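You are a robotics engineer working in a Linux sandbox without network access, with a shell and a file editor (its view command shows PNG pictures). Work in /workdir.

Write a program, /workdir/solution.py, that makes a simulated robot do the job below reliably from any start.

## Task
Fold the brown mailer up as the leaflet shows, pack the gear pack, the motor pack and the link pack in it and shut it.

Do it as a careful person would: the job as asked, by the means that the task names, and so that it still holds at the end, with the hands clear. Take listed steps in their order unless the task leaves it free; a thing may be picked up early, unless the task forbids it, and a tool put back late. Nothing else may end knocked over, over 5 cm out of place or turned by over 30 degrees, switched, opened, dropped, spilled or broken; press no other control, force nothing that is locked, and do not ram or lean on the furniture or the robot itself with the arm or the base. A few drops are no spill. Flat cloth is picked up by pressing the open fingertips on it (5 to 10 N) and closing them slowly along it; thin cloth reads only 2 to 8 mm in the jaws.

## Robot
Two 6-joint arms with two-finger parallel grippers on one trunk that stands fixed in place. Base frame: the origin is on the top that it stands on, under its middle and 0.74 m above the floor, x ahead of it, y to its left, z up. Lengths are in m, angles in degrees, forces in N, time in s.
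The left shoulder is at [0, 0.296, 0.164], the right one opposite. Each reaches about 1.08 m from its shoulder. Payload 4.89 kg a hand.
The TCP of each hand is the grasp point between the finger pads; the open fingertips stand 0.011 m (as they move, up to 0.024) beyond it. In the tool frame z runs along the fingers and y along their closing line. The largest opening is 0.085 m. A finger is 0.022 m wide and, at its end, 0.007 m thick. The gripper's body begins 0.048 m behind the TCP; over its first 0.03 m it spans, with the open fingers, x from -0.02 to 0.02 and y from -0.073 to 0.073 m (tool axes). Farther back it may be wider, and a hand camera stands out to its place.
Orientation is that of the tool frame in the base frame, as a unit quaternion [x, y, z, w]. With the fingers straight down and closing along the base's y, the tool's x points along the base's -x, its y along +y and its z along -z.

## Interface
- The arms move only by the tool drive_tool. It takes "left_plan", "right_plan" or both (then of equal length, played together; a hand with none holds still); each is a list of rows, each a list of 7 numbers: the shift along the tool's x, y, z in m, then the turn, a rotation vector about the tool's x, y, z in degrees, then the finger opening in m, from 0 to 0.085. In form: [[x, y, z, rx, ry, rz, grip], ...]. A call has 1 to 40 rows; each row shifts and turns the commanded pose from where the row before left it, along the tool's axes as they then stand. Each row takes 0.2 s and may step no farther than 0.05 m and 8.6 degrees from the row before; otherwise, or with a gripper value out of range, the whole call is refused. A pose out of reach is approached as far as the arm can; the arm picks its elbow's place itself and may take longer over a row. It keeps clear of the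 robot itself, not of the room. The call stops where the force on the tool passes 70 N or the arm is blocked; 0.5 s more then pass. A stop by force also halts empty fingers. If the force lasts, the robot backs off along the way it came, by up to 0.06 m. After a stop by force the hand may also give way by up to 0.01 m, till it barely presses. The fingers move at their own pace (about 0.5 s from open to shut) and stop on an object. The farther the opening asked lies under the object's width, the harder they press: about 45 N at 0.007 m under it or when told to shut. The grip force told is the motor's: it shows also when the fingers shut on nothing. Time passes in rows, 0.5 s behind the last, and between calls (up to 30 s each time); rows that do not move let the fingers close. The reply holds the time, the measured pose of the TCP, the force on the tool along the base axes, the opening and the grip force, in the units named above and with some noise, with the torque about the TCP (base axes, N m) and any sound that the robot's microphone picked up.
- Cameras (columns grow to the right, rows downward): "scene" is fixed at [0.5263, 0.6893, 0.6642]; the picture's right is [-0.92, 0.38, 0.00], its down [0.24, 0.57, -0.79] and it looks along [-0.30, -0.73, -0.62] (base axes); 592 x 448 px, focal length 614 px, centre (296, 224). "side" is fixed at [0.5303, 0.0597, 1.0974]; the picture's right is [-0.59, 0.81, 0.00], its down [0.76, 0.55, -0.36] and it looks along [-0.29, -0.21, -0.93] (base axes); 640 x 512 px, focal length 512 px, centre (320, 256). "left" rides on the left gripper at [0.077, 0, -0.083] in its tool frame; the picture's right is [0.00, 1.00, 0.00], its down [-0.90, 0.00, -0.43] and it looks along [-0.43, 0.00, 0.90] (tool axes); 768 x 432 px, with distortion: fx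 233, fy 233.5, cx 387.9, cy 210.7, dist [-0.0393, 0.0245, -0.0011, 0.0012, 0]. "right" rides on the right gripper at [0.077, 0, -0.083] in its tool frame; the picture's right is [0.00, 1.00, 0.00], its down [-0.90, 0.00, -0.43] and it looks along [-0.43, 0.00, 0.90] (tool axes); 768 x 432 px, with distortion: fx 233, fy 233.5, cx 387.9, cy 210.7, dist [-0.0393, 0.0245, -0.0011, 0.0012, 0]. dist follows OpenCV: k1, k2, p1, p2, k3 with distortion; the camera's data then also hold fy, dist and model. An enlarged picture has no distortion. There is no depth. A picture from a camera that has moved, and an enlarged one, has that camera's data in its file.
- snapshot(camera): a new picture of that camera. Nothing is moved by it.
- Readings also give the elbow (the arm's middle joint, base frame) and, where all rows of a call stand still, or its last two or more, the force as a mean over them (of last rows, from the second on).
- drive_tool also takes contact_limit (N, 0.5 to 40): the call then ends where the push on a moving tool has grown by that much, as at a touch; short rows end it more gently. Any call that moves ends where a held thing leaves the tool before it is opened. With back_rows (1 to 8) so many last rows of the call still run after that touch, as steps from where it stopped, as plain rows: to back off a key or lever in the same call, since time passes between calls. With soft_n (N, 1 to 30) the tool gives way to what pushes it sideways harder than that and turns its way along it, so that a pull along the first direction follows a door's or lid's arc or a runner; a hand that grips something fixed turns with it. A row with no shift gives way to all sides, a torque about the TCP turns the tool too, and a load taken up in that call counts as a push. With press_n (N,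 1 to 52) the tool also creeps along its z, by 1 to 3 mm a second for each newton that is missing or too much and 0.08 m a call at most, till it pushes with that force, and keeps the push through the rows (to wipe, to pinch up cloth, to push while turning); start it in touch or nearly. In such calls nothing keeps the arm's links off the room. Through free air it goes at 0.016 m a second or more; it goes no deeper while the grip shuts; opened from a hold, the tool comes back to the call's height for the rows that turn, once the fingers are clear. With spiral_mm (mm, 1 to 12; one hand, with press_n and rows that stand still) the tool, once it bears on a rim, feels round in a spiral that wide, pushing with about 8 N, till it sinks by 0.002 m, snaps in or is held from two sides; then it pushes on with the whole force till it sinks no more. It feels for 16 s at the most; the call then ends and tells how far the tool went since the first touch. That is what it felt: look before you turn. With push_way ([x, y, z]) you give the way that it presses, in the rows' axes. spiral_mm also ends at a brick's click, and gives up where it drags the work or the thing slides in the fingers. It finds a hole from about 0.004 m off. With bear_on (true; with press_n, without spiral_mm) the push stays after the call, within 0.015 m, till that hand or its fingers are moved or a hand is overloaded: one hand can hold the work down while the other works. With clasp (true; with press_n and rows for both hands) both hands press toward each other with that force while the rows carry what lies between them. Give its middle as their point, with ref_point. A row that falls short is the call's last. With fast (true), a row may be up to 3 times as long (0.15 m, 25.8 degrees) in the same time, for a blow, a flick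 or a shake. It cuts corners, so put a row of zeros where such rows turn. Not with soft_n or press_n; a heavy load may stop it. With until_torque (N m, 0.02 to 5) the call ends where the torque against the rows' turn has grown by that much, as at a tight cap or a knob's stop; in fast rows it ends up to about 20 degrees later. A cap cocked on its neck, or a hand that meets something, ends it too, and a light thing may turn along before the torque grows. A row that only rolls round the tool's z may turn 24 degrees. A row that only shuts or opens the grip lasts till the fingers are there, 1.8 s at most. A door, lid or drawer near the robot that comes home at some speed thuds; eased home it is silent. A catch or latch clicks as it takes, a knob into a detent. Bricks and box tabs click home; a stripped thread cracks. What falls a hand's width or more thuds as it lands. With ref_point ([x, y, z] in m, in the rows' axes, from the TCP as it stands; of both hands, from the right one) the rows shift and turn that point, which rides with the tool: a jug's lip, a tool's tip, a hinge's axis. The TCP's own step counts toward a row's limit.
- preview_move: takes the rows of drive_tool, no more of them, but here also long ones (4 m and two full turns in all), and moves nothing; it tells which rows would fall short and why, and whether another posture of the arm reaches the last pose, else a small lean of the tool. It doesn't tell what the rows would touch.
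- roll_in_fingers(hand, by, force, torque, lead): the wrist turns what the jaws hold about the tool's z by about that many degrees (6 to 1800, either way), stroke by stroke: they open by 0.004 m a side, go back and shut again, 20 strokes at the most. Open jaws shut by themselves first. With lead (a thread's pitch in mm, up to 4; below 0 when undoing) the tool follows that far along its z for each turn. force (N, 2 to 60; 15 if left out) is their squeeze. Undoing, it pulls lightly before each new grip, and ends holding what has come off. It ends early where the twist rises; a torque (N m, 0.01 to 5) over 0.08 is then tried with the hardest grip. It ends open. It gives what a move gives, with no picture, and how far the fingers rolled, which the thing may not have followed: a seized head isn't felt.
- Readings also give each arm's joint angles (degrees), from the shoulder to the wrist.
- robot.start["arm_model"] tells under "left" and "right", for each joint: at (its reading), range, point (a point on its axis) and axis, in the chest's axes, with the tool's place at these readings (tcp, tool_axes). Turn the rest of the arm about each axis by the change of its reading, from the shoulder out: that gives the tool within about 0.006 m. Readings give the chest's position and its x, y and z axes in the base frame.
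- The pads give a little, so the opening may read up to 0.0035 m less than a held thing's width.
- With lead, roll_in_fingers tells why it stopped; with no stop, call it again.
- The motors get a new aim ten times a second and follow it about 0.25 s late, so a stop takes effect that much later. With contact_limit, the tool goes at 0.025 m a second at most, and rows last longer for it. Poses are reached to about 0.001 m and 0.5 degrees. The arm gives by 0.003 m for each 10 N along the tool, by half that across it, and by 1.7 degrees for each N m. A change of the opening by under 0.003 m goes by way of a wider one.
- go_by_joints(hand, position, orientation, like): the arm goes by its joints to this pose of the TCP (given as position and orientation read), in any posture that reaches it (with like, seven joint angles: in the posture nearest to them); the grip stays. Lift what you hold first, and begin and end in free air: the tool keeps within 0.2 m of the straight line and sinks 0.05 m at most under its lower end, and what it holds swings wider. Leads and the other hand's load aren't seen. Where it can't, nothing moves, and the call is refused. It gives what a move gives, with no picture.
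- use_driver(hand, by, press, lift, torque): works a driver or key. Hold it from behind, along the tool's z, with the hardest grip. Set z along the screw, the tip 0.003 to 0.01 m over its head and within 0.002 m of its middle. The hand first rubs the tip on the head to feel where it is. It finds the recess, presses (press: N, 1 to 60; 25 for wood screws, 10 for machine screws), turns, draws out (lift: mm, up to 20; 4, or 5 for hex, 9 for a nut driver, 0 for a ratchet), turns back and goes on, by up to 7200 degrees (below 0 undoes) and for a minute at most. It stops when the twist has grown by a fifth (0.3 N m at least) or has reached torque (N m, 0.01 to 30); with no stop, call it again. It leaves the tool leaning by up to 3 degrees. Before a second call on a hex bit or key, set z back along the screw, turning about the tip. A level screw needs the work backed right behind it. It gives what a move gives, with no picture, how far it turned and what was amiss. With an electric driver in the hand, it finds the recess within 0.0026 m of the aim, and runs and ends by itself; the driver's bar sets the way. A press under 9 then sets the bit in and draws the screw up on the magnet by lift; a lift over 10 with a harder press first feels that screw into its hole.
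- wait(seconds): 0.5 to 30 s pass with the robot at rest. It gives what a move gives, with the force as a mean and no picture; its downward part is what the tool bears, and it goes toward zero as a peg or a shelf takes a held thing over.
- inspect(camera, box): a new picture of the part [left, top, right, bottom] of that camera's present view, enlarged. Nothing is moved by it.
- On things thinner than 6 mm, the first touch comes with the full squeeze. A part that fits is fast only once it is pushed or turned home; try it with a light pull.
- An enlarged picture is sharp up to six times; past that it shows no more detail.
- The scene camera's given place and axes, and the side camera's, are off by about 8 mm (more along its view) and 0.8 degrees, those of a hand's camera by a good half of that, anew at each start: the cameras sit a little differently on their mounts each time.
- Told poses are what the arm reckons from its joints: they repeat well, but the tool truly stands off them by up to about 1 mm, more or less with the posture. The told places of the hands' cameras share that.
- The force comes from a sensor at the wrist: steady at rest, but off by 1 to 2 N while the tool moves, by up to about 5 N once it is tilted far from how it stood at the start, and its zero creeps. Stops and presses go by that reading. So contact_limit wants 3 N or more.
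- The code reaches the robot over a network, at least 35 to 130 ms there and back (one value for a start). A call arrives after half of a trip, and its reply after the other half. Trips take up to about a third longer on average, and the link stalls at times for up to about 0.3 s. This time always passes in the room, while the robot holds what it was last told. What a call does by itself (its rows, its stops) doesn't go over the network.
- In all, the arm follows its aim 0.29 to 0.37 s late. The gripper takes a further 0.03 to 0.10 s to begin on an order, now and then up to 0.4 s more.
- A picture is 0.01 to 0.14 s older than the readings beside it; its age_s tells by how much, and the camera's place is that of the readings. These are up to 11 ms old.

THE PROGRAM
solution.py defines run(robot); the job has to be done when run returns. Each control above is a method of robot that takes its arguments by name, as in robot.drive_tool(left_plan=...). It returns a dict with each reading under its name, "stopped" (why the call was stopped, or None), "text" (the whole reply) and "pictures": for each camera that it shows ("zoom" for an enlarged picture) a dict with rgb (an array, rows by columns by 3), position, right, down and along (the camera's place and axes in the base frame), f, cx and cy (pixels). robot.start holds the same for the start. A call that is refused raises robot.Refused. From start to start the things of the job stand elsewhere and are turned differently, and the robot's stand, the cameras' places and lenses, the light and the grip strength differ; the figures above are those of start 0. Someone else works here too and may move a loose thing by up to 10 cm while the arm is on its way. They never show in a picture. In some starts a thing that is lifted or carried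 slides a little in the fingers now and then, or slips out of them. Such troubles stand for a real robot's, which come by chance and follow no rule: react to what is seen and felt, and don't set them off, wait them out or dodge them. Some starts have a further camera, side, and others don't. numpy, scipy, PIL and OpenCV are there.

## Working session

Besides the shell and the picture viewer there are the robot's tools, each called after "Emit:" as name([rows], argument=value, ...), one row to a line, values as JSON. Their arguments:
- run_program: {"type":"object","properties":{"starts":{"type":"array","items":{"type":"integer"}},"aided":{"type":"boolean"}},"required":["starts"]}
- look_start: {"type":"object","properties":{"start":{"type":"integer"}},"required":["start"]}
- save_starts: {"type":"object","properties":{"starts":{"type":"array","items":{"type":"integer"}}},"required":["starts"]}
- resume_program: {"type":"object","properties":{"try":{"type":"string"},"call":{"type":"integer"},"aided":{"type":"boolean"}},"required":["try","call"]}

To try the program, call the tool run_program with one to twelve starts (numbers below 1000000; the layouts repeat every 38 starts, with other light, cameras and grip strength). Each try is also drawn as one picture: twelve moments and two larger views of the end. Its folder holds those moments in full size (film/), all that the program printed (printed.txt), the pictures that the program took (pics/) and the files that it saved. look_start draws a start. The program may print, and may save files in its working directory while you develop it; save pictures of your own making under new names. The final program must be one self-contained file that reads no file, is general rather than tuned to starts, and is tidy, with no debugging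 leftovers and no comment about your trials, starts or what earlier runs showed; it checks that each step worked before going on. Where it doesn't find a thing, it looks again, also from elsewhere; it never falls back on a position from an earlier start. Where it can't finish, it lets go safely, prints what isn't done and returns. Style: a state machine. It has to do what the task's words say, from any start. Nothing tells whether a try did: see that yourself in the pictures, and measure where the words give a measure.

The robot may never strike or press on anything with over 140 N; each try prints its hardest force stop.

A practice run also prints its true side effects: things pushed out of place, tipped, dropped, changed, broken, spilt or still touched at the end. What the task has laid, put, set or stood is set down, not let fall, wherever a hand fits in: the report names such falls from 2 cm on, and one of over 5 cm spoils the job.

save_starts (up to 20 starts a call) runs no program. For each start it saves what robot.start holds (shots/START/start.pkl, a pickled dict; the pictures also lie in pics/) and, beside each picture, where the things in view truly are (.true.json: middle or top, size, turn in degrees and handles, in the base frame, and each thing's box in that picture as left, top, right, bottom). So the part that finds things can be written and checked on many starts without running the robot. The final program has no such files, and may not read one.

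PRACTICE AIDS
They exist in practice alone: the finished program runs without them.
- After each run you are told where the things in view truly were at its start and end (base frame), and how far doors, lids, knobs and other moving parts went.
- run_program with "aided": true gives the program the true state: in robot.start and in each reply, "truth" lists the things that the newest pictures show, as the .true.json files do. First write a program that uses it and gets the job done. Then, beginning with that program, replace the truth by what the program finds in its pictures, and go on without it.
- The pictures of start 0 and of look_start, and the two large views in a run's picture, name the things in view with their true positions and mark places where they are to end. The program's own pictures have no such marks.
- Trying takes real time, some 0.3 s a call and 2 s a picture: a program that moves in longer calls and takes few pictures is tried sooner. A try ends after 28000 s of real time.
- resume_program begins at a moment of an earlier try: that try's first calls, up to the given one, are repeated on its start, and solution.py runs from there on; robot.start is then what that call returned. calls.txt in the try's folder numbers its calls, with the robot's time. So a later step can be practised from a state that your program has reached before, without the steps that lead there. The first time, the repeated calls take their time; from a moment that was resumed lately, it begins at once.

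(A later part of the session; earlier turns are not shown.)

```bash
cd /workdir && cat dev/parts/e_lid.py; cat dev/parts/g_job.py
```

```text
# ---------------------------------------------------------------- the lid

class Closer(Folder):
    """The strokes that shut the mailer. Here the lid's angle is 0 upright and 90 level."""

    @property
    def hinge(self):
        wall = self.eyes.angles['wall', 1]
        return vec(0, HALF_WIDTH + DEPTH * cos(wall), CARD / 2 + DEPTH * sin(wall))

    @property
    def lid(self):
        return self.eyes.angles['wall', 1] + self.eyes.angles['lid'] - 90

    def raise_lid(self, side):
        """Take the lid by a wing and stand it upright."""
        rig, box, hand = self.rig, self.box, self.hand(side)

        def at(angle, grip, back=0):
            pose = box.pose(self.hinge + (side * 128, 0, 78), Z, grip, (side * 55, 0))
            return box.swung(shifted(pose, -back * pose.R[:, 2]), self.hinge, angle)

        rig.travel({hand: at(self.lid, 70, 75)}, 190)
        rig.move(hand, at(self.lid, 70))
        self.pinch(hand, 'the wing')
        rig.move(hand, *[at(angle, 0) for angle in np.linspace(self.lid, 22, 9)], flow=True, rest=10)
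        rig.move(hand, at(10, 0), at(0, 0), at(0, 40), at(0, 40, 70))

    def on_tuck(self, side, lean, lid, tuck, reach, grip, x=15):
        """The pose with the fingers astride the tuck flap, their tips `reach` from its crease."""
        crease = self.hinge + LID_LENGTH * Z
        pose = self.box.pose(crease + (side * x, 0, reach), side * X, grip, (side * lean, 0))
        return self.box.swung(self.box.swung(pose, crease, tuck), self.hinge, lid)

    def hold_lid(self, side, lean, reach, x=15):
        """Reach down over the tuck flap, pinch it and hold the lid upright by it."""
        rig, hand, at = self.rig, self.hand(side), partial(self.on_tuck, side, lean, x=x)
        rig.travel({hand: at(self.lid, 0, 92, 85)}, 320)
        rig.move(hand, at(self.lid, 0, 42, 85))
        rig.move(hand, at(self.lid, 0, 38, 14), at(self.lid, 0, reach, 14), at(0, 0, reach, 14), speed=60)
        self.pinch(hand, 'the tuck flap')

    def brace_lid(self, side):
        self.hold_lid(side, 0, 10)

    def fold_wing(self, side):
        rig, box, hand = self.rig, self.box, self.hand(side)

        def at(angle, radius=50):
            point = self.hinge + (side * (97 + radius * cos(angle)), -radius * sin(angle), 82)
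            pose = box.pose(point, -Y, 0, (side * 42, np.interp(angle, (0, 160), (18, -22))))
            face = box.R @ (side * sin(angle), cos(angle), 0)
            return shifted(pose, face * (1.5 + np.abs(face @ pose.R) @ (11, 7, 0)))

        rig.travel({hand: at(-25, 100)}, 190)
        rig.move(hand, at(-25))
        rig.move(hand, *map(at, np.linspace(-20, 160, 20)), speed=70, flow=True, rest=self.SETTING_ROWS)
        rig.move(hand, *map(at, np.linspace(155, 70, 8)), at(55, 100), flow=True)

    def back_stop(self, side):
        """Set a fingertip behind the back wall, so that the mailer cannot dodge the other hand."""
        rig, hand = self.rig, self.hand(side)

        def at(x, y, z):
            return self.box.pose((side * x, y, z), side * X, 0, (0, 75), edge=-Y)

        rig.move(hand, self.box.pose((side * 230, 120, 150), vec(side, -1, 0), 0, (side * 20, 35)), at(170, 110, 70),
                 speed=250, turn=90, fast=True, flow=True)
        rig.move(hand, at(0, 95, 60), speed=200)
        rig.move(hand, at(0, self.hinge[1] + 2, 60), speed=30)

    def lies_behind(self, pose):
        x, y, z = self.box.tip(pose)
        return pose.R[:, 2] @ self.box.R[:, 1] < -0.8 and abs(x) < 200 and y > 0 and z < 130

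    def leave_back(self, side):
        """Bring a hand that lies nearly level out from behind the mailer."""
        rig, box, hand = self.rig, self.box, self.hand(side)
        rig.take_stock(hand)
        x, y, z = box.tip(rig.aim[hand])
        clear = shifted(rig.aim[hand], box.R @ (0, max(40, 130 - y + 70 * (self.lid < -20)), 0))
        rig.move(hand, clear, shifted(clear, box.R @ (side * 250 - x, 0, 0)), speed=200)
        rig.move(hand, box.pose((side * 280, 150, 110), side * X, 0, (0, 35)), speed=300, turn=100, fast=True)

    def fold_tuck(self, side):
        """Turn the pinched tuck flap down. It keeps enough spring to hold the lid shut."""
        rig, hand, at = self.rig, self.hand(side), partial(self.on_tuck, side, 20)
        rig.move(hand, *[at(-0.36 * tuck, tuck, 36, 0) for tuck in np.linspace(8, 116, 12)], flow=True, rest=8)
        rig.move(hand, *[at(72 - tuck, tuck, 36, 0) for tuck in np.linspace(108, 64, 7)], flow=True)
        rig.move(hand, at(8, 64, 36, 30), at(8, 64, 85, 30))

    def shut(self, side):
        """One finger pushes the lid down while the other steers the tuck flap in behind the front wall."""
        rig, box, hand = self.rig, self.box, self.hand(side)

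        def on_lid(lid, reach=92):
            return self.hinge + rot(X, lid) @ (0, 1.5, reach)

        def pushing(lid, tilt, grip, reach=92):
            return box.pose(on_lid(lid, reach), side * X, grip, (0, tilt), jaw=Y)

        def astride(lid, tuck, reach):
            span = self.hinge + rot(X, lid) @ (LID_LENGTH * Z + rot(X, tuck) @ (0, 1.5, reach)) - on_lid(lid)
            return pushing(lid, bearing(-span[1], span[2]), np.linalg.norm(span))

        rig.travel({hand: pushing(-22, 42, 74)}, 290)
        rig.move(hand, pushing(-5, 42, 74), astride(16, 64, 42), astride(26, 76, 42), astride(35, 90, 40),
                 astride(42, 105, 38), astride(50, 116, 34), astride(60, 119, 30), astride(68, 114, 26),
                 astride(74, 104, 20), speed=35, flow=True)
        rig.move(hand, *[pushing(lid, 0, 44, 98) for lid in (78, 82, 86, 90.5)], speed=30, flow=True,
                 rest=self.SETTING_ROWS)
        if self.push(hand, -Z) > 12:
            raise Trouble('the lid does not go down')
        self.let_go(hand)


# ---------------------------------------------------------------- the job

class State(Enum):
    SURVEY = 'finding the mailer and the packs'
    FRONT_WALL = 'raising the front wall'
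    BACK_WALL = 'raising the back wall'
    RIGHT_EARS = 'folding the right ears in'
    LEFT_EARS = 'folding the left ears in'
    LEFT_OUTER = 'raising the left side wall'
    RIGHT_OUTER = 'raising the right side wall'
    RIGHT_INNER = 'rolling the right inner wall over'
    LEFT_INNER = 'rolling the left inner wall over'
    GEAR = 'packing the gear pack'
    MOTOR = 'packing the motor pack'
    LINK = 'packing the link pack'
    LID = 'raising the lid'
    RIGHT_WING = 'folding the right wing in'
    LEFT_WING = 'folding the left wing in'
    SHUT = 'tucking the lid in'
    DONE = 'done'


def walls_bent(end):
    return [Bend(('wall', end), 86 - 4 * end, 75 - 5 * end), *[Bend('lid', -42)] * (end > 0),
            *[Bend(('ear', side, end), -40) for side in SIGNS]]


def ears_bent(side):
    return [Bend(('ear', side, end), 85, 50) for end in SIGNS]


def strip_raised(side):
    return [Bend(('outer', side), 45, 20), Bend(('ridge', side), 7), Bend(('inner', side), 22)]


def strip_rolled(side):
    return [Bend(('outer', side), LATCHED, LATCHED), Bend(('ridge', side), LATCHED), Bend(('inner', side), LATCHED)]


class Job:
    """Each state does one step and checks it. Success leads to the next state, trouble to another try."""

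    TRIES = 6

    def __init__(self, robot):
        self.rig = Rig(robot)
        self.eyes = Eyes(self.rig)
        self.folder = Closer(self.rig, self.eyes)
        self.packer = Packer(self.rig, self.eyes)
        self.fillings, self.tuck_creased = {}, False
        # For each state: its step, the creases as that should leave them, and the next state.
        self.states = {
            State.SURVEY: (self.survey, [], State.FRONT_WALL),
            State.FRONT_WALL: (self.front_wall, walls_bent(-1), State.BACK_WALL),
            State.BACK_WALL: (self.back_wall, walls_bent(1), State.RIGHT_EARS),
            State.RIGHT_EARS: (partial(self.ears, 1), ears_bent(1), State.LEFT_EARS),
            State.LEFT_EARS: (partial(self.ears, -1), ears_bent(-1), State.LEFT_OUTER),
            State.LEFT_OUTER: (partial(self.outer_wall, -1), strip_raised(-1), State.RIGHT_OUTER),
            State.RIGHT_OUTER: (partial(self.outer_wall, 1), strip_raised(1), State.RIGHT_INNER),
            State.RIGHT_INNER: (partial(self.inner_wall, 1), strip_rolled(1), State.LEFT_INNER),
            State.LEFT_INNER: (partial(self.inner_wall, -1), strip_rolled(-1), State.GEAR),
            State.GEAR: (partial(self.pack, 'gear'), [], State.MOTOR),
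            State.MOTOR: (partial(self.pack, 'motor'), [], State.LINK),
            State.LINK: (partial(self.pack, 'link'), [], State.LID),
            State.LID: (self.lid, [Bend('lid', 5, -18)], State.RIGHT_WING),
            State.RIGHT_WING: (partial(self.wing, 1), [Bend(('wing', 1), 92, 78)], State.LEFT_WING),
            State.LEFT_WING: (partial(self.wing, -1), [Bend(('wing', -1), 92, 78)], State.SHUT),
            State.SHUT: (self.shut, [Bend('lid', 90, 83), Bend('tuck', 90, 75)], State.DONE)}

    def run(self, state=State.SURVEY):
        failures = 0
        while state is not State.DONE:
            step, bends, following = self.states[state]
            try:
                if not failures or not bends or self.flaw(bends):
                    if self.eyes.angles['wall', 1] > 60 and self.eyes.angles['lid'] < -20:
                        self.folder.fetch_back()
                    step()
                    flaw = bends and self.flaw(bends)
                    if flaw:
                        raise Trouble(flaw)
                state, failures, self.rig.clicks = following, 0, 0
            except Trouble as trouble:
                print(f'Trouble with {state.value}: {trouble}')
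                failures += 1
                self.withdraw()
                if failures == self.TRIES:
                    left = list(State)[list(State).index(state):-1]
                    print('Not done:', ', '.join(state.value for state in left))
                    return
        print('The mailer is folded, packed and shut.')

    def flaw(self, bends):
        """Look at the mailer, and tell which crease is not bent far enough, if any."""
        if bends[0].least == LATCHED and not self.rig.clicks:
            self.eyes.watch(*[bend._replace(expected=LATCHED / 2) for bend in bends])
            return 'the tabs have not clicked home'
        self.eyes.watch(*bends)
        for crease, _, least in bends:
            if self.eyes.angles[crease] < least:
                return f'a crease stands at only {self.eyes.angles[crease]:.0f} degrees'
        return None

    def withdraw(self):
        """Set down what is held, let go of the mailer and lift both hands clear."""
        rig, folder, packer = self.rig, self.folder, self.packer
        if packer.held:
            grasp, place = packer.held
            if rig.pose(grasp.hand).grip > grasp.width - 4.5:
                with suppress(Trouble):
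                    packer.put(place)
            packer.held = None
            rig.loaded.clear()
        for hand in sorted(HANDS, key=lambda hand: rig.force(hand)[2]):
            pose = rig.pose(hand)
            with suppress(Trouble):
                if self.eyes.box and folder.lies_behind(pose):
                    folder.leave_back(-FLANK[hand])
                folder.release(hand, min(pose.grip + 14, 85), 220)

    def survey(self):
        self.eyes.survey()
        if self.eyes.edge == np.inf:
            self.folder = TightCloser(self.rig, self.eyes)

    def clear_way(self):
        """Park the packs that the mailer or the hands would run into."""
        eyes, packer, swept = self.eyes, self.packer, self.folder.sweep()
        free = Clearance(swept)
        for name, size in PACKS.items():
            for _ in range(self.TRIES):
                if not eyes.packs[name]:
                    eyes.search(name)
                if free(eyes.packs[name].to_base(block(size))) > 10:
                    break
                self.park(name, swept)
            else:
                raise Trouble(f'the {name} pack is still in the way')

    def park(self, name, solids):
        """Move a pack to a place where it is easy to take, clear of the solids."""
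        eyes, packer = self.eyes, self.packer
        grasp, spot = packer.parking(name, solids) or packer.dragging(name)
        if not packer.approach(name, grasp):
            return
        if grasp.width:
            packer.pick(name, grasp)
            packer.put(spot)
        else:
            packer.drag(name, grasp, spot)
        eyes.packs[name] = find_pack(eyes.look(grasp.hand), name, eyes.table())

    def front_wall(self):
        self.clear_way()
        self.eyes.watch()
        self.folder.raise_front()

    def back_wall(self):
        self.folder.raise_back()

    def ears(self, side):
        folder = self.folder
        folder.hold_floor(-side)
        for end in (-1, 1):
            if self.eyes.angles['ear', side, end] < 50:
                folder.fold_ear(side, end)
        folder.let_go(folder.hand(-side))

    def outer_wall(self, side):
        folder = self.folder
        folder.crease_flap(folder.hand(side), vec(side * 259, 10, 0), -side * X, (side * 150, 0, CARD))
        folder.hold_floor(-side)
        folder.raise_side(side)
        folder.let_go(folder.hand(-side))

    def inner_wall(self, side):
        folder = self.folder
        hold = folder.hold_ridge if self.eyes.angles['outer', -side] == LATCHED else folder.hold_ears
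        hold(-side)
        try:
            folder.roll_side(side)
            folder.let_go(folder.hand(-side), 170)
            folder.seat_side(side)
        except Trouble:
            folder.let_go(folder.hand(-side))
            hold(-side)
            folder.unroll_side(side)
            raise
        folder.leave_side(side)

    def pack(self, name):
        eyes, packer = self.eyes, self.packer
        if name in self.fillings:
            eyes.watch()
        if name in self.fillings or not eyes.contents:
            eyes.look_in('right')
        before = self.fillings.setdefault(name, eyes.filling(name))
        for _ in range(2 * self.TRIES):
            if eyes.filling(name) > before + 0.25:
                self.tidy()
                return
            if not eyes.packs[name]:
                eyes.search(name)
            grasp = next((grasp for grasp in packer.grasps(name, eyes.packs[name]) if grasp.fits_in), None)
            if not grasp:
                self.park(name, [eyes.box.to_base(block((400, 340, 0)))])
            elif packer.approach(name, grasp):
                packer.pick(name, grasp)
                packer.stow(*packer.berth(name))
                eyes.look_in(grasp.hand)
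        raise Trouble(f'the {name} pack is not in the mailer')

    def tidy(self):
        """Draw the packs off the walls, should one have slid against them."""
        eyes, folder = self.eyes, self.folder
        for _, (point, way) in zip(range(self.TRIES), iter(self.packer.stray, None)):
            side = 1 if point[0] > 0 else -1
            eyes.watch()
            folder.hold_ridge(-side)
            self.packer.nudge(folder.hand(side), point, way)
            folder.let_go(folder.hand(-side))
            eyes.look_in(folder.hand(side))

    def lid(self):
        self.eyes.watch()
        self.folder.raise_lid(1)

    def wing(self, side):
        folder = self.folder
        folder.brace_lid(-side)
        folder.fold_wing(side)
        folder.release(folder.hand(-side), 40, 320)

    def shut(self):
        folder = self.folder
        folder.back_stop(-1)
        if not self.tuck_creased:
            folder.hold_lid(1, 20, 36)
            self.tuck_creased = True
            folder.fold_tuck(1)
        folder.shut(1)
        folder.leave_back(-1)
```

```bash
cd /workdir && cat dev/parts/a_head.py dev/parts/b_rig.py dev/parts/c_model.py
```

```text
"""Fold a roll-end mailer, put three packs in it and shut it.

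The job is a state machine (class Job). One hand holds the card down while the other
bends each crease so far past square that it springs back to where it belongs.

Lengths are in mm and angles in degrees, except in the calls to the robot. The mailer's
frame has its origin under the middle of its floor, x along the hinge of the lid, y toward
the lid and z up. A `side` is the sign of x in that frame and an `end` the sign of y.
"""
import re
from collections import defaultdict, namedtuple
from contextlib import suppress
from enum import Enum
from functools import partial
from itertools import chain, product

import cv2
import numpy as np
from scipy.ndimage import map_coordinates
from scipy.spatial.transform import Rotation

HANDS = ('left', 'right')
FLANK = {'left': 1, 'right': -1}
SIGNS = (1, -1)
X, Y, Z = np.eye(3)

Pose = namedtuple('Pose', 'p R grip')


class Trouble(Exception):
    """A step did not go as it should."""


# ---------------------------------------------------------------- geometry

def sin(angle):
    return np.sin(np.radians(angle))


def cos(angle):
    return np.cos(np.radians(angle))


def bearing(x, y):
    return np.degrees(np.arctan2(y, x))


def wrap(angle, period=360):
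    return (angle + period / 2) % period - period / 2


def vec(*parts):
    return np.array(parts, float)


def unit(v):
    return np.asarray(v, float) / np.linalg.norm(v)


def rot(axis, angle):
    return Rotation.from_rotvec(unit(axis) * angle, degrees=True).as_matrix()


def turn_between(R0, R1):
    """The rotation vector from R0 to R1, in the axes of R0."""
    return Rotation.from_matrix(R0.T @ R1).as_rotvec(degrees=True)


def blend(a, b, share):
    part = Rotation.from_rotvec(turn_between(a.R, b.R) * share, degrees=True).as_matrix()
    return Pose(a.p + (b.p - a.p) * share, a.R @ part, a.grip + (b.grip - a.grip) * share)


def distance(a, b):
    """How unlike two poses are."""
    return np.linalg.norm(b.p - a.p) + np.linalg.norm(turn_between(a.R, b.R)) + 3 * abs(b.grip - a.grip)


def shifted(pose, by):
    return pose._replace(p=pose.p + by)


def other(hand):
    return HANDS[hand == 'left']


def finger_reach(grip):
    """How far the fingertips stand beyond the TCP at this opening."""
    return np.interp(grip, (0, 15, 30, 50, 70, 85), (23.9, 24.2, 23.4, 20.6, 16.0, 10.7))


def regrip(pose, grip):
    """The pose with another opening and the fingertips as far out as before."""
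    return Pose(pose.p + pose.R[:, 2] * (finger_reach(pose.grip) - finger_reach(grip)), pose.R, grip)


class Frame:
    """A place and heading on the table, in which poses of the fingertips are given."""

    def __init__(self, x, y, yaw):
        self.origin, self.yaw, self.R = vec(x, y, 0), yaw, rot(Z, yaw)

    def to_base(self, points):
        return np.asarray(points, float) @ self.R.T + self.origin

    def to_local(self, points):
        return (points - self.origin) @ self.R

    def near(self, frame, gap, turn):
        return np.linalg.norm(frame.origin - self.origin) < gap and abs(wrap(frame.yaw - self.yaw)) < turn

    def pose(self, tip, camera, grip=0, lean=(0, 0), edge=None, jaw=None):
        """The pose that puts the fingertips at `tip`.

        The wrist leans from upright toward `lean` by that vector's length, and the hand's
        camera stands out toward `camera`. The point meant is the middle between the tips,
        or their rim toward `edge`, or the inside of the one finger that lies toward `jaw`.
        """
        tilt = np.hypot(*lean)
        along = -(rot((-lean[1], lean[0], 0), tilt) @ Z if tilt else Z)
        across = unit(np.cross(along, camera))
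        R = self.R @ np.column_stack([np.cross(across, along), across, along])
        return Pose(self.to_base(tip) - R @ self._on_tip(R, grip, edge, jaw), R, grip)

    def tip(self, pose, edge=None, jaw=None):
        """Where the fingertips of a pose are, in this frame."""
        return self.to_local(pose.p + pose.R @ self._on_tip(pose.R, pose.grip, edge, jaw))

    def swung(self, pose, pivot, angle, axis=X):
        """The pose turned about a line in this frame."""
        R, pivot = rot(self.R @ axis, angle), self.to_base(pivot)
        return Pose(pivot + R @ (pose.p - pivot), R @ pose.R, pose.grip)

    def _on_tip(self, R, grip, edge, jaw):
        point = Z * finger_reach(grip)
        if edge is not None:
            point += np.clip(4 * R.T @ self.R @ unit(edge), -1, 1) * (11, 7, 0)
        if jaw is not None:
            point[1] = np.sign(R[:, 1] @ self.R @ jaw) * grip / 2
        return point


ROOM = Frame(0, 0, 0)


def rest_pose(hand):
    """Where a hand waits, out of the other's way."""
    return ROOM.pose((540, FLANK[hand] * 450, 320), -X, 85)


# ---------------------------------------------------------------- arms

def segment_gap(a, b):
    """The clearance between two capsules, each given as (end, end, radius)."""
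    u, v, w = a[1] - a[0], b[1] - b[0], a[0] - b[0]
    uu, uv, vv, uw, vw = u @ u, u @ v, v @ v, u @ w, v @ w
    s = min(max((uv * vw - vv * uw) / (uu * vv - uv * uv + 1e-6), 0), 1)
    t = min(max((uv * s + vw) / vv, 0), 1)
    s = min(max((uv * t - uw) / uu, 0), 1)
    return np.linalg.norm(w + s * u - t * v) - a[2] - b[2]


class Arm:
    """The kinematics of one arm, from the model that the robot gives."""

    JOINTS = [0, 1, 3, 4, 5, 6]
    WRIST = 240
    ROOM = 27
    ELBOW_RANGE = 42, 160
    # Behind the robot are a wall and what leans on it: the elbow keeps off the one, the rest ahead of a slope.
    ELBOW_ROOM = 195
    BACK = unit((1, 0, 0.78))
    MAST = ((vec(0, 0, 0), vec(0, 0, 800), 25), (vec(-50, 0, 85), vec(50, 0, 85), 30),
            (vec(0, 0, 0), vec(0, 0, 20), 50))

    def __init__(self, model, chest):
        self.at = np.array(model['at'])[self.JOINTS]
        self.limits = np.array(model['range'])[self.JOINTS]
        self.limits[2] = np.clip(self.limits[2], *self.ELBOW_RANGE)
        self.points = (np.array(model['point'])[self.JOINTS] + chest) * 1000
        self.axes = np.array([unit(model['axis'][j]) for j in self.JOINTS])
        self.tcp = (np.array(model['tcp']) + chest) * 1000
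        self.tool = Rotation.from_matrix(np.array(model['tool_axes']).T).as_matrix()

    def forward(self, joints):
        """The tool's place and axes, and a point on and the axis of each joint."""
        R, t, points, axes = np.eye(3), np.zeros(3), [], []
        turns = Rotation.from_rotvec(self.axes * (joints - self.at)[:, None], degrees=True)
        for point, axis, turn in zip(self.points, self.axes, turns.as_matrix()):
            points.append(R @ point + t)
            axes.append(R @ axis)
            t, R = t + R @ (point - turn @ point), R @ turn
        return R @ self.tcp + t, R @ self.tool, np.array(points), np.array(axes)

    def inverse(self, pose, joints=None):
        """The joints for a pose, with the elbow up and the wrist over the hand; or None."""
        wrist = pose.p - self.WRIST * pose.R[:, 2]
        if joints is None:
            swing = bearing(*(wrist - self.points[0])[:2]) - bearing(*(self.tcp - self.points[0])[:2])
            heading = wrap(self.at[0] + swing * self.axes[0, 2] - 10)
            joints = vec(heading, 0, 120, 120, 90, heading)
            twist = self.forward(joints)[1].T @ pose.R
            roll = bearing(twist[0, 0] + twist[1, 1], twist[1, 0] - twist[0, 1])
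            joints[5] += roll * np.sign(self.axes[5] @ self.tool[:, 2])
        for _ in range(30):
            p, R, points, axes = self.forward(joints)
            p = p - self.WRIST * R[:, 2]
            miss = np.r_[(wrist - p) / 1000, Rotation.from_matrix(pose.R @ R.T).as_rotvec()]
            if np.abs(miss).max() < 3e-4:
                return np.r_[joints[:5], wrap(joints[5])]
            J = np.vstack([np.cross(axes, p - points).T / 1000, axes.T])
            step = np.degrees(J.T @ np.linalg.solve(J @ J.T + 1e-5 * np.eye(6), miss))
            joints = joints + step * min(1, 20 / np.abs(step).max())
        return None

    def links(self, joints, grip=85):
        """Capsules round the foot, shoulder, upper arm, elbow, forearm, wrist, camera and fingers."""
        p, R, at, _ = self.forward(joints)
        out, along = unit(at[1] - at[0]), R[:, 2]
        elbow = at[2] + out * ((at[1] - at[2]) @ out)
        wrist = at[5] + along * ((at[4] - at[5]) @ along)
        return [(at[0] * (1, 1, 0), at[0], 74), (at[0], at[1] + 15 * out, 60), (at[1], elbow, 50),
                (elbow + 15 * out, at[2], 60), (at[2], at[3], 42),
                (at[3] - 25 * unit(at[4] - at[3]), at[4], 42),
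                (at[4] - 25 * unit(wrist - at[4]), wrist, 42),
                (wrist - 25 * along, p - 110 * along, 42),
                (p + R @ (80, 0, -96), p + R @ (40, 0, -120), 20),
                *[(p + R @ (0, finger * (30 + 0.3 * grip), -50), p + R @ (0, finger * (2 + grip / 2), 5), 29)
                  for finger in SIGNS]]

    def room(self, joints, grip=85):
        """How far a posture is from trouble: the least clearance, in mm or degrees."""
        if joints is None:
            return -100.0
        links = self.links(joints, grip)
        gaps = [segment_gap(a, b) for a, b in product(links[4:], self.MAST)]
        gaps += [segment_gap(a, b) for a, b in product(links[5:], links[:3])]
        gaps += [segment_gap(a, links[4]) for a in links[7:]]
        gaps += [min(a[2], b[2]) - radius for a, b, radius in links[4:7]]
        gaps += [min(a @ self.BACK, b @ self.BACK) + 60 - radius for a, b, radius in links[4:]]
        gaps += [min(links[3][0][0], links[3][1][0]) + self.ELBOW_ROOM + self.ROOM]
        return min(*gaps, 20 + 2 * np.min(np.c_[joints - self.limits[:, 0], self.limits[:, 1] - joints]))

    def crossing(self, a, b, joints):
        """Poses between two others: on a straight line, or round the arm's foot where that is in the way."""
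        first, last = self.inverse(a, joints), self.inverse(b)
        if first is None or last is None:
            raise Trouble('a pose is out of reach')
        count = int(max(np.linalg.norm(b.p - a.p) / 70, np.abs(last - first).max() / 15,
                        np.linalg.norm(turn_between(a.R, b.R)) / 15)) + 1
        shares = np.arange(1, count) / count
        postures = [first + (last - first) * share for share in shares]
        room_at = partial(self.room, grip=b.grip)
        enough = min(self.ROOM + 8, room_at(first) - 1, room_at(last) - 1)

        def bent(share, joints, bulge):
            (p, R, _, _), line = self.forward(joints), a.p + (b.p - a.p) * share
            if bulge is None:
                return Pose(line, R, 0)
            p += bulge * sin(180 * share) ** 0.6 * unit((p - self.points[0]) * (1, 1, 0))
            return Pose(vec(*p[:2], max(p[2], line[2])), R, 0)

        tried = []
        for bulge in (None, 0, 40, 90):
            way = [bent(share, joints, bulge) for share, joints in zip(shares, postures)]
            room = min(map(room_at, map(self.inverse, way, postures)), default=enough)
            if room >= enough:
                return way
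            tried.append((room, way))
        return max(tried, key=lambda entry: entry[0])[1]


class Rig:
    """Both arms: turns lists of poses into rows and keeps the newest readings."""

    ROW_TIME = 0.2

    def __init__(self, robot):
        self.robot, self.reading = robot, robot.start
        chest = np.array(robot.start['chest position'])
        self.arms = {hand: Arm(robot.start['arm_model'][hand], chest) for hand in HANDS}
        self.aim = {hand: self.pose(hand) for hand in HANDS}
        self.loaded, self.bearing = set(), {}
        self.clicks = 0

    def pose(self, hand):
        return Pose(np.array(self.reading[hand + '_position']) * 1000,
                    Rotation.from_quat(self.reading[hand + '_orientation']).as_matrix(),
                    float(np.clip(self.reading[hand + '_width'] * 1000, 0, 85)))

    def force(self, hand):
        return np.array(self.reading[hand + '_ft_force'])

    def joints(self, hand):
        return np.array(self.reading[hand + '_joint angles'])[Arm.JOINTS]

    def room(self, hand, *poses):
        arm = self.arms[hand]
        return min(arm.room(arm.inverse(pose), pose.grip) for pose in poses)

    def move(self, hand, *poses, **options):
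        """Take one hand through the poses; see `drive`."""
        return self.drive({hand: poses}, **options)

    def drive(self, ways, speed=100, turn=40, flow=False, rest=0, **options):
        """Take the hands through their poses; True where a contact limit ended the move.

        With `flow` the poses are samples of one curve, else each is a corner.
        """
        steps = {hand: self._steps(self.aim[hand], poses, speed, turn, flow, options.get('fast'))
                 for hand, poses in ways.items()}
        count = max(map(len, steps.values())) + rest
        steps = {hand: way + way[-1:] * (count - len(way)) for hand, way in steps.items()}
        done = restarts = 0
        while done < count:
            stop = self._send({hand: way[done:done + 40] for hand, way in steps.items()}, options)
            if not stop:
                done += 40
            elif 'as much as was asked' in stop:
                return True
            elif restarts < 4 and self._can_go_on(stop):
                row = re.search(r'row (\d+)', stop)
                ahead = done + (int(row.group(1)) - 1 if row else 0)
                joins = {hand: self._steps(self.aim[hand], [way[ahead]], speed, turn, False, False)
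                         for hand, way in steps.items()}
                longest = max(map(len, joins.values()))
                steps = {hand: way + way[-1:] * (longest - len(way)) + steps[hand][ahead + 1:]
                         for hand, way in joins.items()}
                done, count, restarts = 0, count - ahead - 1 + longest, restarts + 1
            else:
                raise Trouble(stop)
        for hand in ways:
            self._settle(hand)
        return False

    def _can_go_on(self, stop):
        """Whether a stop is harmless to the move. A holding hand that was jolted is first set down again."""
        for hand, (pose, force) in list(self.bearing.items()):
            if f'({hand} hand)' in stop:
                self.take_stock(hand)
                self.move(hand, shifted(pose, 5 * Z), rest=1)
                self.press(hand, force)
                return True
        return 'left the tool' in stop and not self.loaded

    def _settle(self, hand):
        """Make up for what a hand has fallen short by."""
        goal = self.aim[hand]
        for _ in range(3):
            if not self._astray(hand):
                return
            self.take_stock(hand)
            if self._send({hand: self._steps(self.aim[hand], [goal], 60, 30, False, False)[:40]}, {}):
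                break
        self.take_stock(hand)
        raise Trouble(f'the {hand} hand fell short of its aim')

    def _astray(self, hand):
        """Whether a hand is farther from its aim than the load on it explains."""
        pose, aim, load = self.pose(hand), self.aim[hand], np.linalg.norm(self.force(hand))
        return (np.linalg.norm(pose.p - aim.p) > 2.8 + 0.6 * load
                or np.linalg.norm(turn_between(pose.R, aim.R)) > 1.5 + 0.15 * load)

    def take_stock(self, hand):
        """Reckon the next move from where the hand is, not from where it was sent."""
        self.aim[hand] = self.pose(hand)._replace(grip=self.aim[hand].grip)

    def overhead(self, hand, pose, height):
        """The pose lifted to a height: straight up or, where the arm has no room, at a slant or less far."""
        out = unit((pose.p - self.arms[hand].points[1]) * (1, 1, 0))
        lifted = [shifted(pose, share * max(height - pose.p[2], 0) * (Z + slope * out))
                  for share in (1, 0.75, 0.5, 0.25) for slope in (0, 0.25, 0.5, -0.5)]
        enough = min(Arm.ROOM, self.room(hand, pose) - 1)
        return next((top for top in lifted if self.room(hand, top, blend(pose, top, 0.5)) >= enough), lifted[0])

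    def travel(self, goals, over):
        """Go through free air: up to the height `over`, across, and down to the goals."""
        ways = {}
        for hand, goal in goals.items():
            a, b = self.overhead(hand, self.aim[hand], over), self.overhead(hand, goal, over)
            way = self.arms[hand].crossing(a, b, self.joints(hand))
            ways[hand] = [a, *[pose._replace(grip=goal.grip) for pose in way], b, goal]
        if self.loaded & set(goals):
            self.drive(ways, speed=180)
        else:
            self.drive(ways, speed=360, turn=110, fast=True)

    def make_way(self, hand):
        """Send the other hand to its resting place."""
        rest = rest_pose(other(hand))
        if np.linalg.norm(self.aim[other(hand)].p - rest.p) > 30:
            self.travel({other(hand): rest}, 200)

    def press(self, hand, force, stroke=0):
        """Push down with this force, along a stroke or on the spot, and keep pushing afterwards."""
        self.move(hand, shifted(self.aim[hand], stroke), speed=40, rest=4, press_n=force, bear_on=True,
                  push_way=[float(-part) for part in self.aim[hand].R[2]])
        self.bearing[hand] = self.aim[hand], force

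    def _steps(self, start, poses, speed, turn, flow, pause):
        """One pose for each row of a move."""
        corners = [start, *poses]
        rows = [max(np.linalg.norm(b.p - a.p) / speed, np.linalg.norm(turn_between(a.R, b.R)) / turn,
                    abs(b.grip - a.grip) / 500, 1e-6) / self.ROW_TIME for a, b in zip(corners, corners[1:])]
        steps = []
        if flow:
            marks = np.r_[0, np.cumsum(rows)]
            for mark in np.linspace(0, marks[-1], int(np.ceil(marks[-1])) + 1)[1:]:
                k = min(np.searchsorted(marks, mark) - 1, len(rows) - 1)
                steps.append(blend(corners[k], corners[k + 1], (mark - marks[k]) / rows[k]))
        else:
            heading = np.zeros(3)
            for a, b, length in zip(corners, corners[1:], rows):
                if length < 1e-3:
                    continue
                count, way = int(np.ceil(length)), b.p - a.p
                if pause:
                    # Fast rows cut corners, so the hand waits there: the longer, the sharper the corner.
                    straight = np.linalg.norm(heading) * np.linalg.norm(way)
                    steps += [a for corner in (22, 60) if heading @ way < cos(corner) * straight]
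                steps += [blend(a, b, k / count) for k in range(1, count + 1)]
                heading = way
        grip, final = start.grip, poses[-1].grip
        for k, step in enumerate(steps):
            # The gripper opens wider on its way whenever it is told a change of under 3 mm.
            wanted = final if abs(step.grip - final) < 3.2 else step.grip
            grip = wanted if abs(wanted - grip) >= 3.2 else grip
            steps[k] = step._replace(grip=grip)
        return steps or [start]

    def _send(self, steps, options):
        plans, aims = {}, dict(self.aim)
        for hand, way in steps.items():
            plans[hand + '_plan'] = [
                [float(x) for x in (*a.R.T @ (b.p - a.p) / 1000, *turn_between(a.R, b.R), b.grip / 1000)]
                for a, b in zip([self.aim[hand], *way], way)]
            aims[hand] = way[-1]
            self.bearing.pop(hand, None)
        try:
            self.reading = self.robot.drive_tool(**plans, **options)
        except self.robot.Refused as refusal:
            raise Trouble(f'a move was refused: {refusal}') from refusal
        self.aim = aims
        self.clicks += 'click' in self.reading['text']
        if self.reading['stopped'] or 'press_n' in options:
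            for hand in steps:
                self.take_stock(hand)
        return self.reading['stopped']


# ---------------------------------------------------------------- the things

HALF_LENGTH, HALF_WIDTH, DEPTH, CARD = 108.3, 66.5, 73.0, 3.0
LID_LENGTH = 129.0
STRIP, LATCHED = ('outer', 'ridge', 'inner'), 90
PACKS = {'gear': vec(90, 55, 16), 'link': vec(70, 48, 16), 'motor': vec(80, 44, 17)}

Panel = namedtuple('Panel', 'parent hinge axis outline')
Bend = namedtuple('Bend', 'crease expected least', defaults=[-180])


def blank():
    """The panels of the flat blank, each after the one that it hangs on."""
    def mirrored(half):
        return half + [(-x, y) for x, y in reversed(half)]

    def strip(side, half):
        return [(side * x, y) for y, x in mirrored([(y, x) for x, y in half])]

    panels = {'floor': (None, (0, 0), X, mirrored([(108.3, -66.5), (108.3, 66.5)]))}
    for end in SIGNS:
        panels['wall', end] = 'floor', (0, end * 66.5), end * X, mirrored([(105, end * 66.5), (105, end * 139.5)])
    panels['lid'] = ('wall', 1), (0, 139.5), X, mirrored([(97, 139.5), (97, 268.5)])
    panels['tuck'] = 'lid', (0, 268.5), X, mirrored([(92, 268.5), (92, 318), (87, 330), (75, 335)])
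    for side in SIGNS:
        axis = -side * Y
        for end in SIGNS:
            panels['ear', side, end] = ('wall', end), (side * 105, 0), axis, [
                (side * x, end * y) for x, y in ((105, 69.5), (167, 69.5), (167, 122), (142, 135), (105, 138))]
        panels['outer', side] = 'floor', (side * 108.3, 0), axis, strip(side, [(108.3, 67.5), (181.3, 67.5)])
        panels['ridge', side] = ('outer', side), (side * 181.3, 0), axis, strip(side, [(181.3, 63.4), (188, 63.4)])
        panels['inner', side] = ('ridge', side), (side * 188, 0), axis, strip(
            side, [(188, 63.2), (259, 60.5), (259, 47), (261.5, 46), (261.5, 24.5), (259, 23.5)])
        panels['wing', side] = 'lid', (side * 97, 0), axis, [
            (side * x, y) for x, y in ((97, 141.5), (110, 144), (123, 151), (140, 166.6), (160.5, 196),
                                       (160.5, 239.5), (97, 262))]
    return {name: Panel(parent, vec(*hinge, CARD / 2), axis, np.c_[outline, np.full(len(outline), CARD / 2)])
            for name, (parent, hinge, axis, outline) in panels.items()}


PANELS = blank()


def unfold(angles):
    """The turn and shift that take each panel from the flat blank to its place at these angles."""
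    places = {None: (np.eye(3), np.zeros(3))}
    turns = Rotation.from_rotvec([panel.axis * angles.get(name, 0) for name, panel in PANELS.items()], degrees=True)
    for (name, panel), turn in zip(PANELS.items(), turns.as_matrix()):
        R, t = places[panel.parent]
        places[name] = R @ turn, t + R @ (panel.hinge - turn @ panel.hinge)
    return [places[name] for name in PANELS]


def mailer_shape(angles):
    """The corners of each panel in the mailer's frame."""
    return [panel.outline @ R.T + t for panel, (R, t) in zip(PANELS.values(), unfold(angles))]


def block(size):
    """The corners of a block that stands over the origin."""
    return np.array(list(product((-0.5, 0.5), (-0.5, 0.5), (0, 1)))) * size


def rim_points(spacing=5):
    """Points along the rims of the flat blank: their panel's number, their place and the rim's way."""
    rims = [(number, a + (b - a) * share, unit(b - a))
            for number, panel in enumerate(PANELS.values())
            for a, b in zip(panel.outline, np.roll(panel.outline, 1, axis=0))
            for share in np.linspace(0, 1, int(np.linalg.norm(b - a) / spacing) + 2)[1:-1]]
    return tuple(map(np.array, zip(*rims)))
```

```bash
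cd /workdir && cat dev/parts/e_tight.py; cat dev/lidrep.py; cat /tmp/v6.py; cat dev/ends.py; ls
```

```text
class TightCloser(Closer):
    """The strokes that differ where the table goes on ahead of the robot.

    There the lid has no edge to hang over, and the blank lies hemmed in between the robot's mast
    and the things on the back of the table. So it is laid aslant till its front and back wall stand.
    """

    FRONT_LEAN, LEEWAY = 24, (12, 5)
    # The places for raising the front and the back wall, with the lid clear of the left arm's shoulder.
    ASLANT = {-1: Frame(207, 108, -25), 1: Frame(168, 38, -49)}
    CLOSE_BY = Frame(305, 10, -90)

    def place(self):
        for end, place in self.ASLANT.items():
            if self.eyes.angles['wall', end] < 60:
                return place
        # The hands need room behind the mailer to get at its ears.
        return self.CLOSE_BY if self.eyes.angles['ear', -1, 1] < 50 else super().place()

    def route(self, box, goal):
        """The mailer turns on its way, and keeps back by as much as its corners swing out."""
        start, end, turn = box.to_base(self.PIVOT), goal.to_base(self.PIVOT), wrap(goal.yaw - box.yaw)
        back = -0.6 * abs(turn) * X
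        course = [(start + (end - start) * share + back * sin(180 * share ** 0.5), box.yaw + turn * share)
                  for share in np.linspace(0, 1, 16)]
        return [Frame(*(centre - rot(Z, yaw) @ self.PIVOT)[:2], yaw) for centre, yaw in course]

    def sweep(self):
        square, solids = super().place(), super().sweep()
        for place in self.ASLANT.values():
            solids += [frame.to_base(self.SPAN) for frame in self.route(place, square)]
            solids.append(place.to_base(block((120, 200, 0)) + 400 * Y))
        return solids

    def haul(self):
        """Press both hands on the flat blank and slide it along its route."""
        def at(hand, box):
            return box.pose((60, 230, CARD), -Y, 60) if hand == 'left' else box.pose((150, 0, CARD), X, 60)

        route = self.route(self.box, self.place())
        for hand in reversed(HANDS):
            self.hold_down(hand, at(hand, self.box), 15)
        self.rig.drive({hand: [at(hand, box) for box in route] for hand in HANDS}, speed=45, flow=True, press_n=15)
        self.eyes.box = route[-1]
        for hand in HANDS:
            self.let_go(hand)

    def back_hold(self, side, x):
        return self.box.pose((x + side * 110, 66, CARD), side * X, 85, edge=side * X)

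    def front_place(self):
        return 1, 88

    def raise_front(self):
        for _ in range(6):
            if not self.out_of_place():
                return super().raise_front()
            self.haul()
            self.eyes.watch()
        raise Trouble('the blank does not come along with the hands')

    def raise_back(self):
        """Lift the lid by its tuck flap till it stays off the table; then get under it and push the back wall over."""
        rig, under = self.rig, partial(self.behind, -1, x=0)
        self.fetch_back()
        self.crease_flap('left', vec(0, 335, 0), -Y, (50, 210, CARD))
        self.hold_front(1)
        rig.travel({'left': under(355, 35, 45)}, 70)
        rig.move('left', under(350, 13, 45), under(318, 13, 48), speed=50)
        arc = [under(307, 45, 60), under(292, 90, 76), under(266, 135, 88), under(235, 170, 90), under(205, 194, 90)]
        rig.move('left', *arc, flow=True, rest=10)
        # From here on the knuckle bears the lid, for the fingertip would catch in the creases.
        rig.move('left', *arc[:0:-1], under(292, 48, 72), speed=150, flow=True)
        rig.move('left', under(200, 47, 72), under(125, 35, 66), under(106, 39, 67), self.on_back(-1, 70, 0),
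                 speed=70, flow=True)
        self.crease_wall('left', partial(self.on_back, -1, x=0))
        rig.move('left', under(200, 60, 78), under(310, 70, 66), speed=200)
        self.let_go('left', 260)
        self.let_go('right')

    def brace_lid(self, side):
        """The tuck flap's crease has gone soft, so the fingers reach across it, at the lid's corner."""
        self.hold_lid(side, 50, -8, 62)

    def back_stop(self, side):
        """There is no room behind the mailer, so it is held by a side wall, with the hand clear of the lid."""
        hold = self.box.pose((side * 106, 10, 76), -Y, 30, (side * 45, 0), jaw=-side * X)
        self.hold_down(self.hand(side), hold, 28)

    def leave_back(self, side):
        """Draw the hand straight back."""
        rig, hand = self.rig, self.hand(side)
        rig.take_stock(hand)
        rig.move(hand, shifted(rig.aim[hand], -180 * rig.aim[hand].R[:, 2]), speed=150)


import os; os.environ['OMP_NUM_THREADS']='1'; os.environ['OPENBLAS_NUM_THREADS']='1'
exec(open('/workdir/dev/vis.py').read())
from multiprocessing import Pool
cv2.setNumThreads(1)
class R: pass
TRAY=[m for m in pickle.load(open('/workdir/runs/034_start53/log.pkl','rb'))['states'] if m['state']=='LID'][0]['eyes']
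def setup(run):
    s=int(run.split('start')[1]); r=R(); r.start=pickle.load(open(f'/workdir/shots/{s%38}/start.pkl','rb')); J=Job(r); e=J.eyes
    fs=[f for f in sorted(glob.glob(f'/workdir/runs/{run}/pics/*.png')) if '/000_' not in f]
    last=max(i for i,f in enumerate(fs) if (lambda q: abs(q[2]-.244)<.006 and abs(q[1])<.06)(json.load(open(f[:-4]+'.json'))['position']))
    seq=fs[:6]+fs[last+1:]; it=iter(zip(seq[::2],seq[1::2]))
    def lf(*a,**k):
        out=[]
        for f in next(it):
            p=pic(f); v=View(p,e.cameras[p['name']],hand_pose(p)); v.rgb=p['rgb']; out.append(v)
        return out
    e.look_from=lf; J.rig.drive=lambda *a,**k:None; e.survey(); e.angles=dict(TRAY['angles']); e.box=Frame(*TRAY['box'])
    return J,(len(seq)-6)//2
def show(e): return f"({e.box.origin[0]:.0f},{e.box.origin[1]:.0f},{e.box.yaw:.0f}) l{e.angles['wall',1]+e.angles['lid']-90:.0f} w{e.angles['wing',1]:.0f}/{e.angles['wing',-1]:.0f} t{e.angles['tuck']:.0f}"
def job(run):
    try: J,n=setup(run)
    except ValueError: return run+' -'
    S=State; sts=[None,S.LID,S.RIGHT_WING,S.LEFT_WING,S.SHUT]
    if run=='056_start471': sts=[None,S.LID]+[S.RIGHT_WING]*3+[S.LEFT_WING]+[S.SHUT]*5
    if n!=len(sts): return f'{run} n={n}'
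    out=run[-3:]
    for st in sts:
        try: J.eyes.watch(*(J.states[st][1] if st else []))
        except Trouble as t: out+=' !!'
        out+=' | '+show(J.eyes)
    return out
if __name__=='__main__':
    rs=[os.path.basename(r) for p in sys.argv[1:] for r in sorted(glob.glob(f'/workdir/runs/{p}*'))]
    with Pool(2) as P:
        for o in P.imap(job,rs): print(o,flush=True)
__name__='x'
exec(open('/workdir/dev/lidrep.py').read())
J,n=setup('056_start471'); S=State; e=J.eyes; ims=[]
for k,st in enumerate([None,S.LID]+[S.RIGHT_WING]*3+[S.LEFT_WING]):
    e.watch(*(J.states[st][1] if st else []))
    f=e._fit(e.box,e.angles); print(k,show(e),round(f.share,2))
    if k in (1,2,4):
        for v in e.views: ims.append(overlay(v,[f.frame.to_base(s) for s in mailer_shape(f.angles)],f._match(v,3),k=3)[520:1220,850:1450])
sheet([ims[i] for i in (0,2,4,1,3,5)],3)
F=J.folder; rig=J.rig
def poses():
    rec=[]
    rig.travel=lambda g,over:[rec.append((h,p,'t')) for h,p in g.items()]
    rig.move=lambda h,*ps,**k:[rec.append((h,p,'m')) for p in ps]
    F.push=lambda *a:0; F.let_go=lambda *a:0; F.pinch=lambda *a:0
    F.back_stop(-1); L=rec[-1][1]; rec.clear()
    F.hold_lid(1,20,36); F.fold_tuck(1); k=len(rec); F.shut(1)
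    return L,[p for h,p,_ in rec],k
for b in ((325,0,-90),(325,0,-87),(328,3,-92),(325,11,-95),(305,11,-90),(325,-10,-82)):
    e.box=Frame(*b); L,P,k=poses(); al,ar=rig.arms['left'],rig.arms['right']; ll=al.links(al.inverse(L),0)
    G=[min((segment_gap(a,c),i,j) for i,a in enumerate(ll) for j,c in enumerate(ar.links(ar.inverse(p),p.grip))) for p in P]
    print(b,'L room',round(rig.room('left',L)),'\n  tuck: room',round(min(rig.room('right',p) for p in P[:k])),'gap',np.round(min(G[:k])),'\n  shut: room',[round(rig.room('right',p)) for p in P[k:]],'gap',[round(g[0]) for g in G[k:]],G[k][1:])
print(ar.inverse(P[k]),al.inverse(L))
"""dev/ends.py RUN: last look into the box and last picture of each start -> /tmp/ends.png"""
import sys,glob,json,numpy as np
from PIL import Image,ImageDraw
tiles=[]
for r in sorted(glob.glob(f'runs/{sys.argv[1]}_*')):
    pics=sorted(glob.glob(r+'/pics/*_left.png')+glob.glob(r+'/pics/*_right.png'))
    best=None
    for p in pics:
        j=json.load(open(p[:-4]+'.json')); pos=j['position']
        if abs(pos[2]-0.244)<0.006 and abs(pos[1])<0.06: best=p
    t=Image.new('RGB',(420,220))
    if best: t.paste(Image.open(best).crop((274,40,494,220)).resize((240,196)),(0,20))
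    t.paste(Image.open(pics[-1]).crop((300,120,480,320)),(240,20))
    ImageDraw.Draw(t).text((4,4),r[5:]+' '+(best or '')[-13:]); tiles.append(t)
W=Image.new('RGB',(420*3,220*((len(tiles)+2)//3)))
for k,t in enumerate(tiles): W.paste(t,(420*(k%3),220*(k//3)))
W.save('/tmp/ends.png')
__pycache__
dev
pics
runs
shots
solution.py
start0
```

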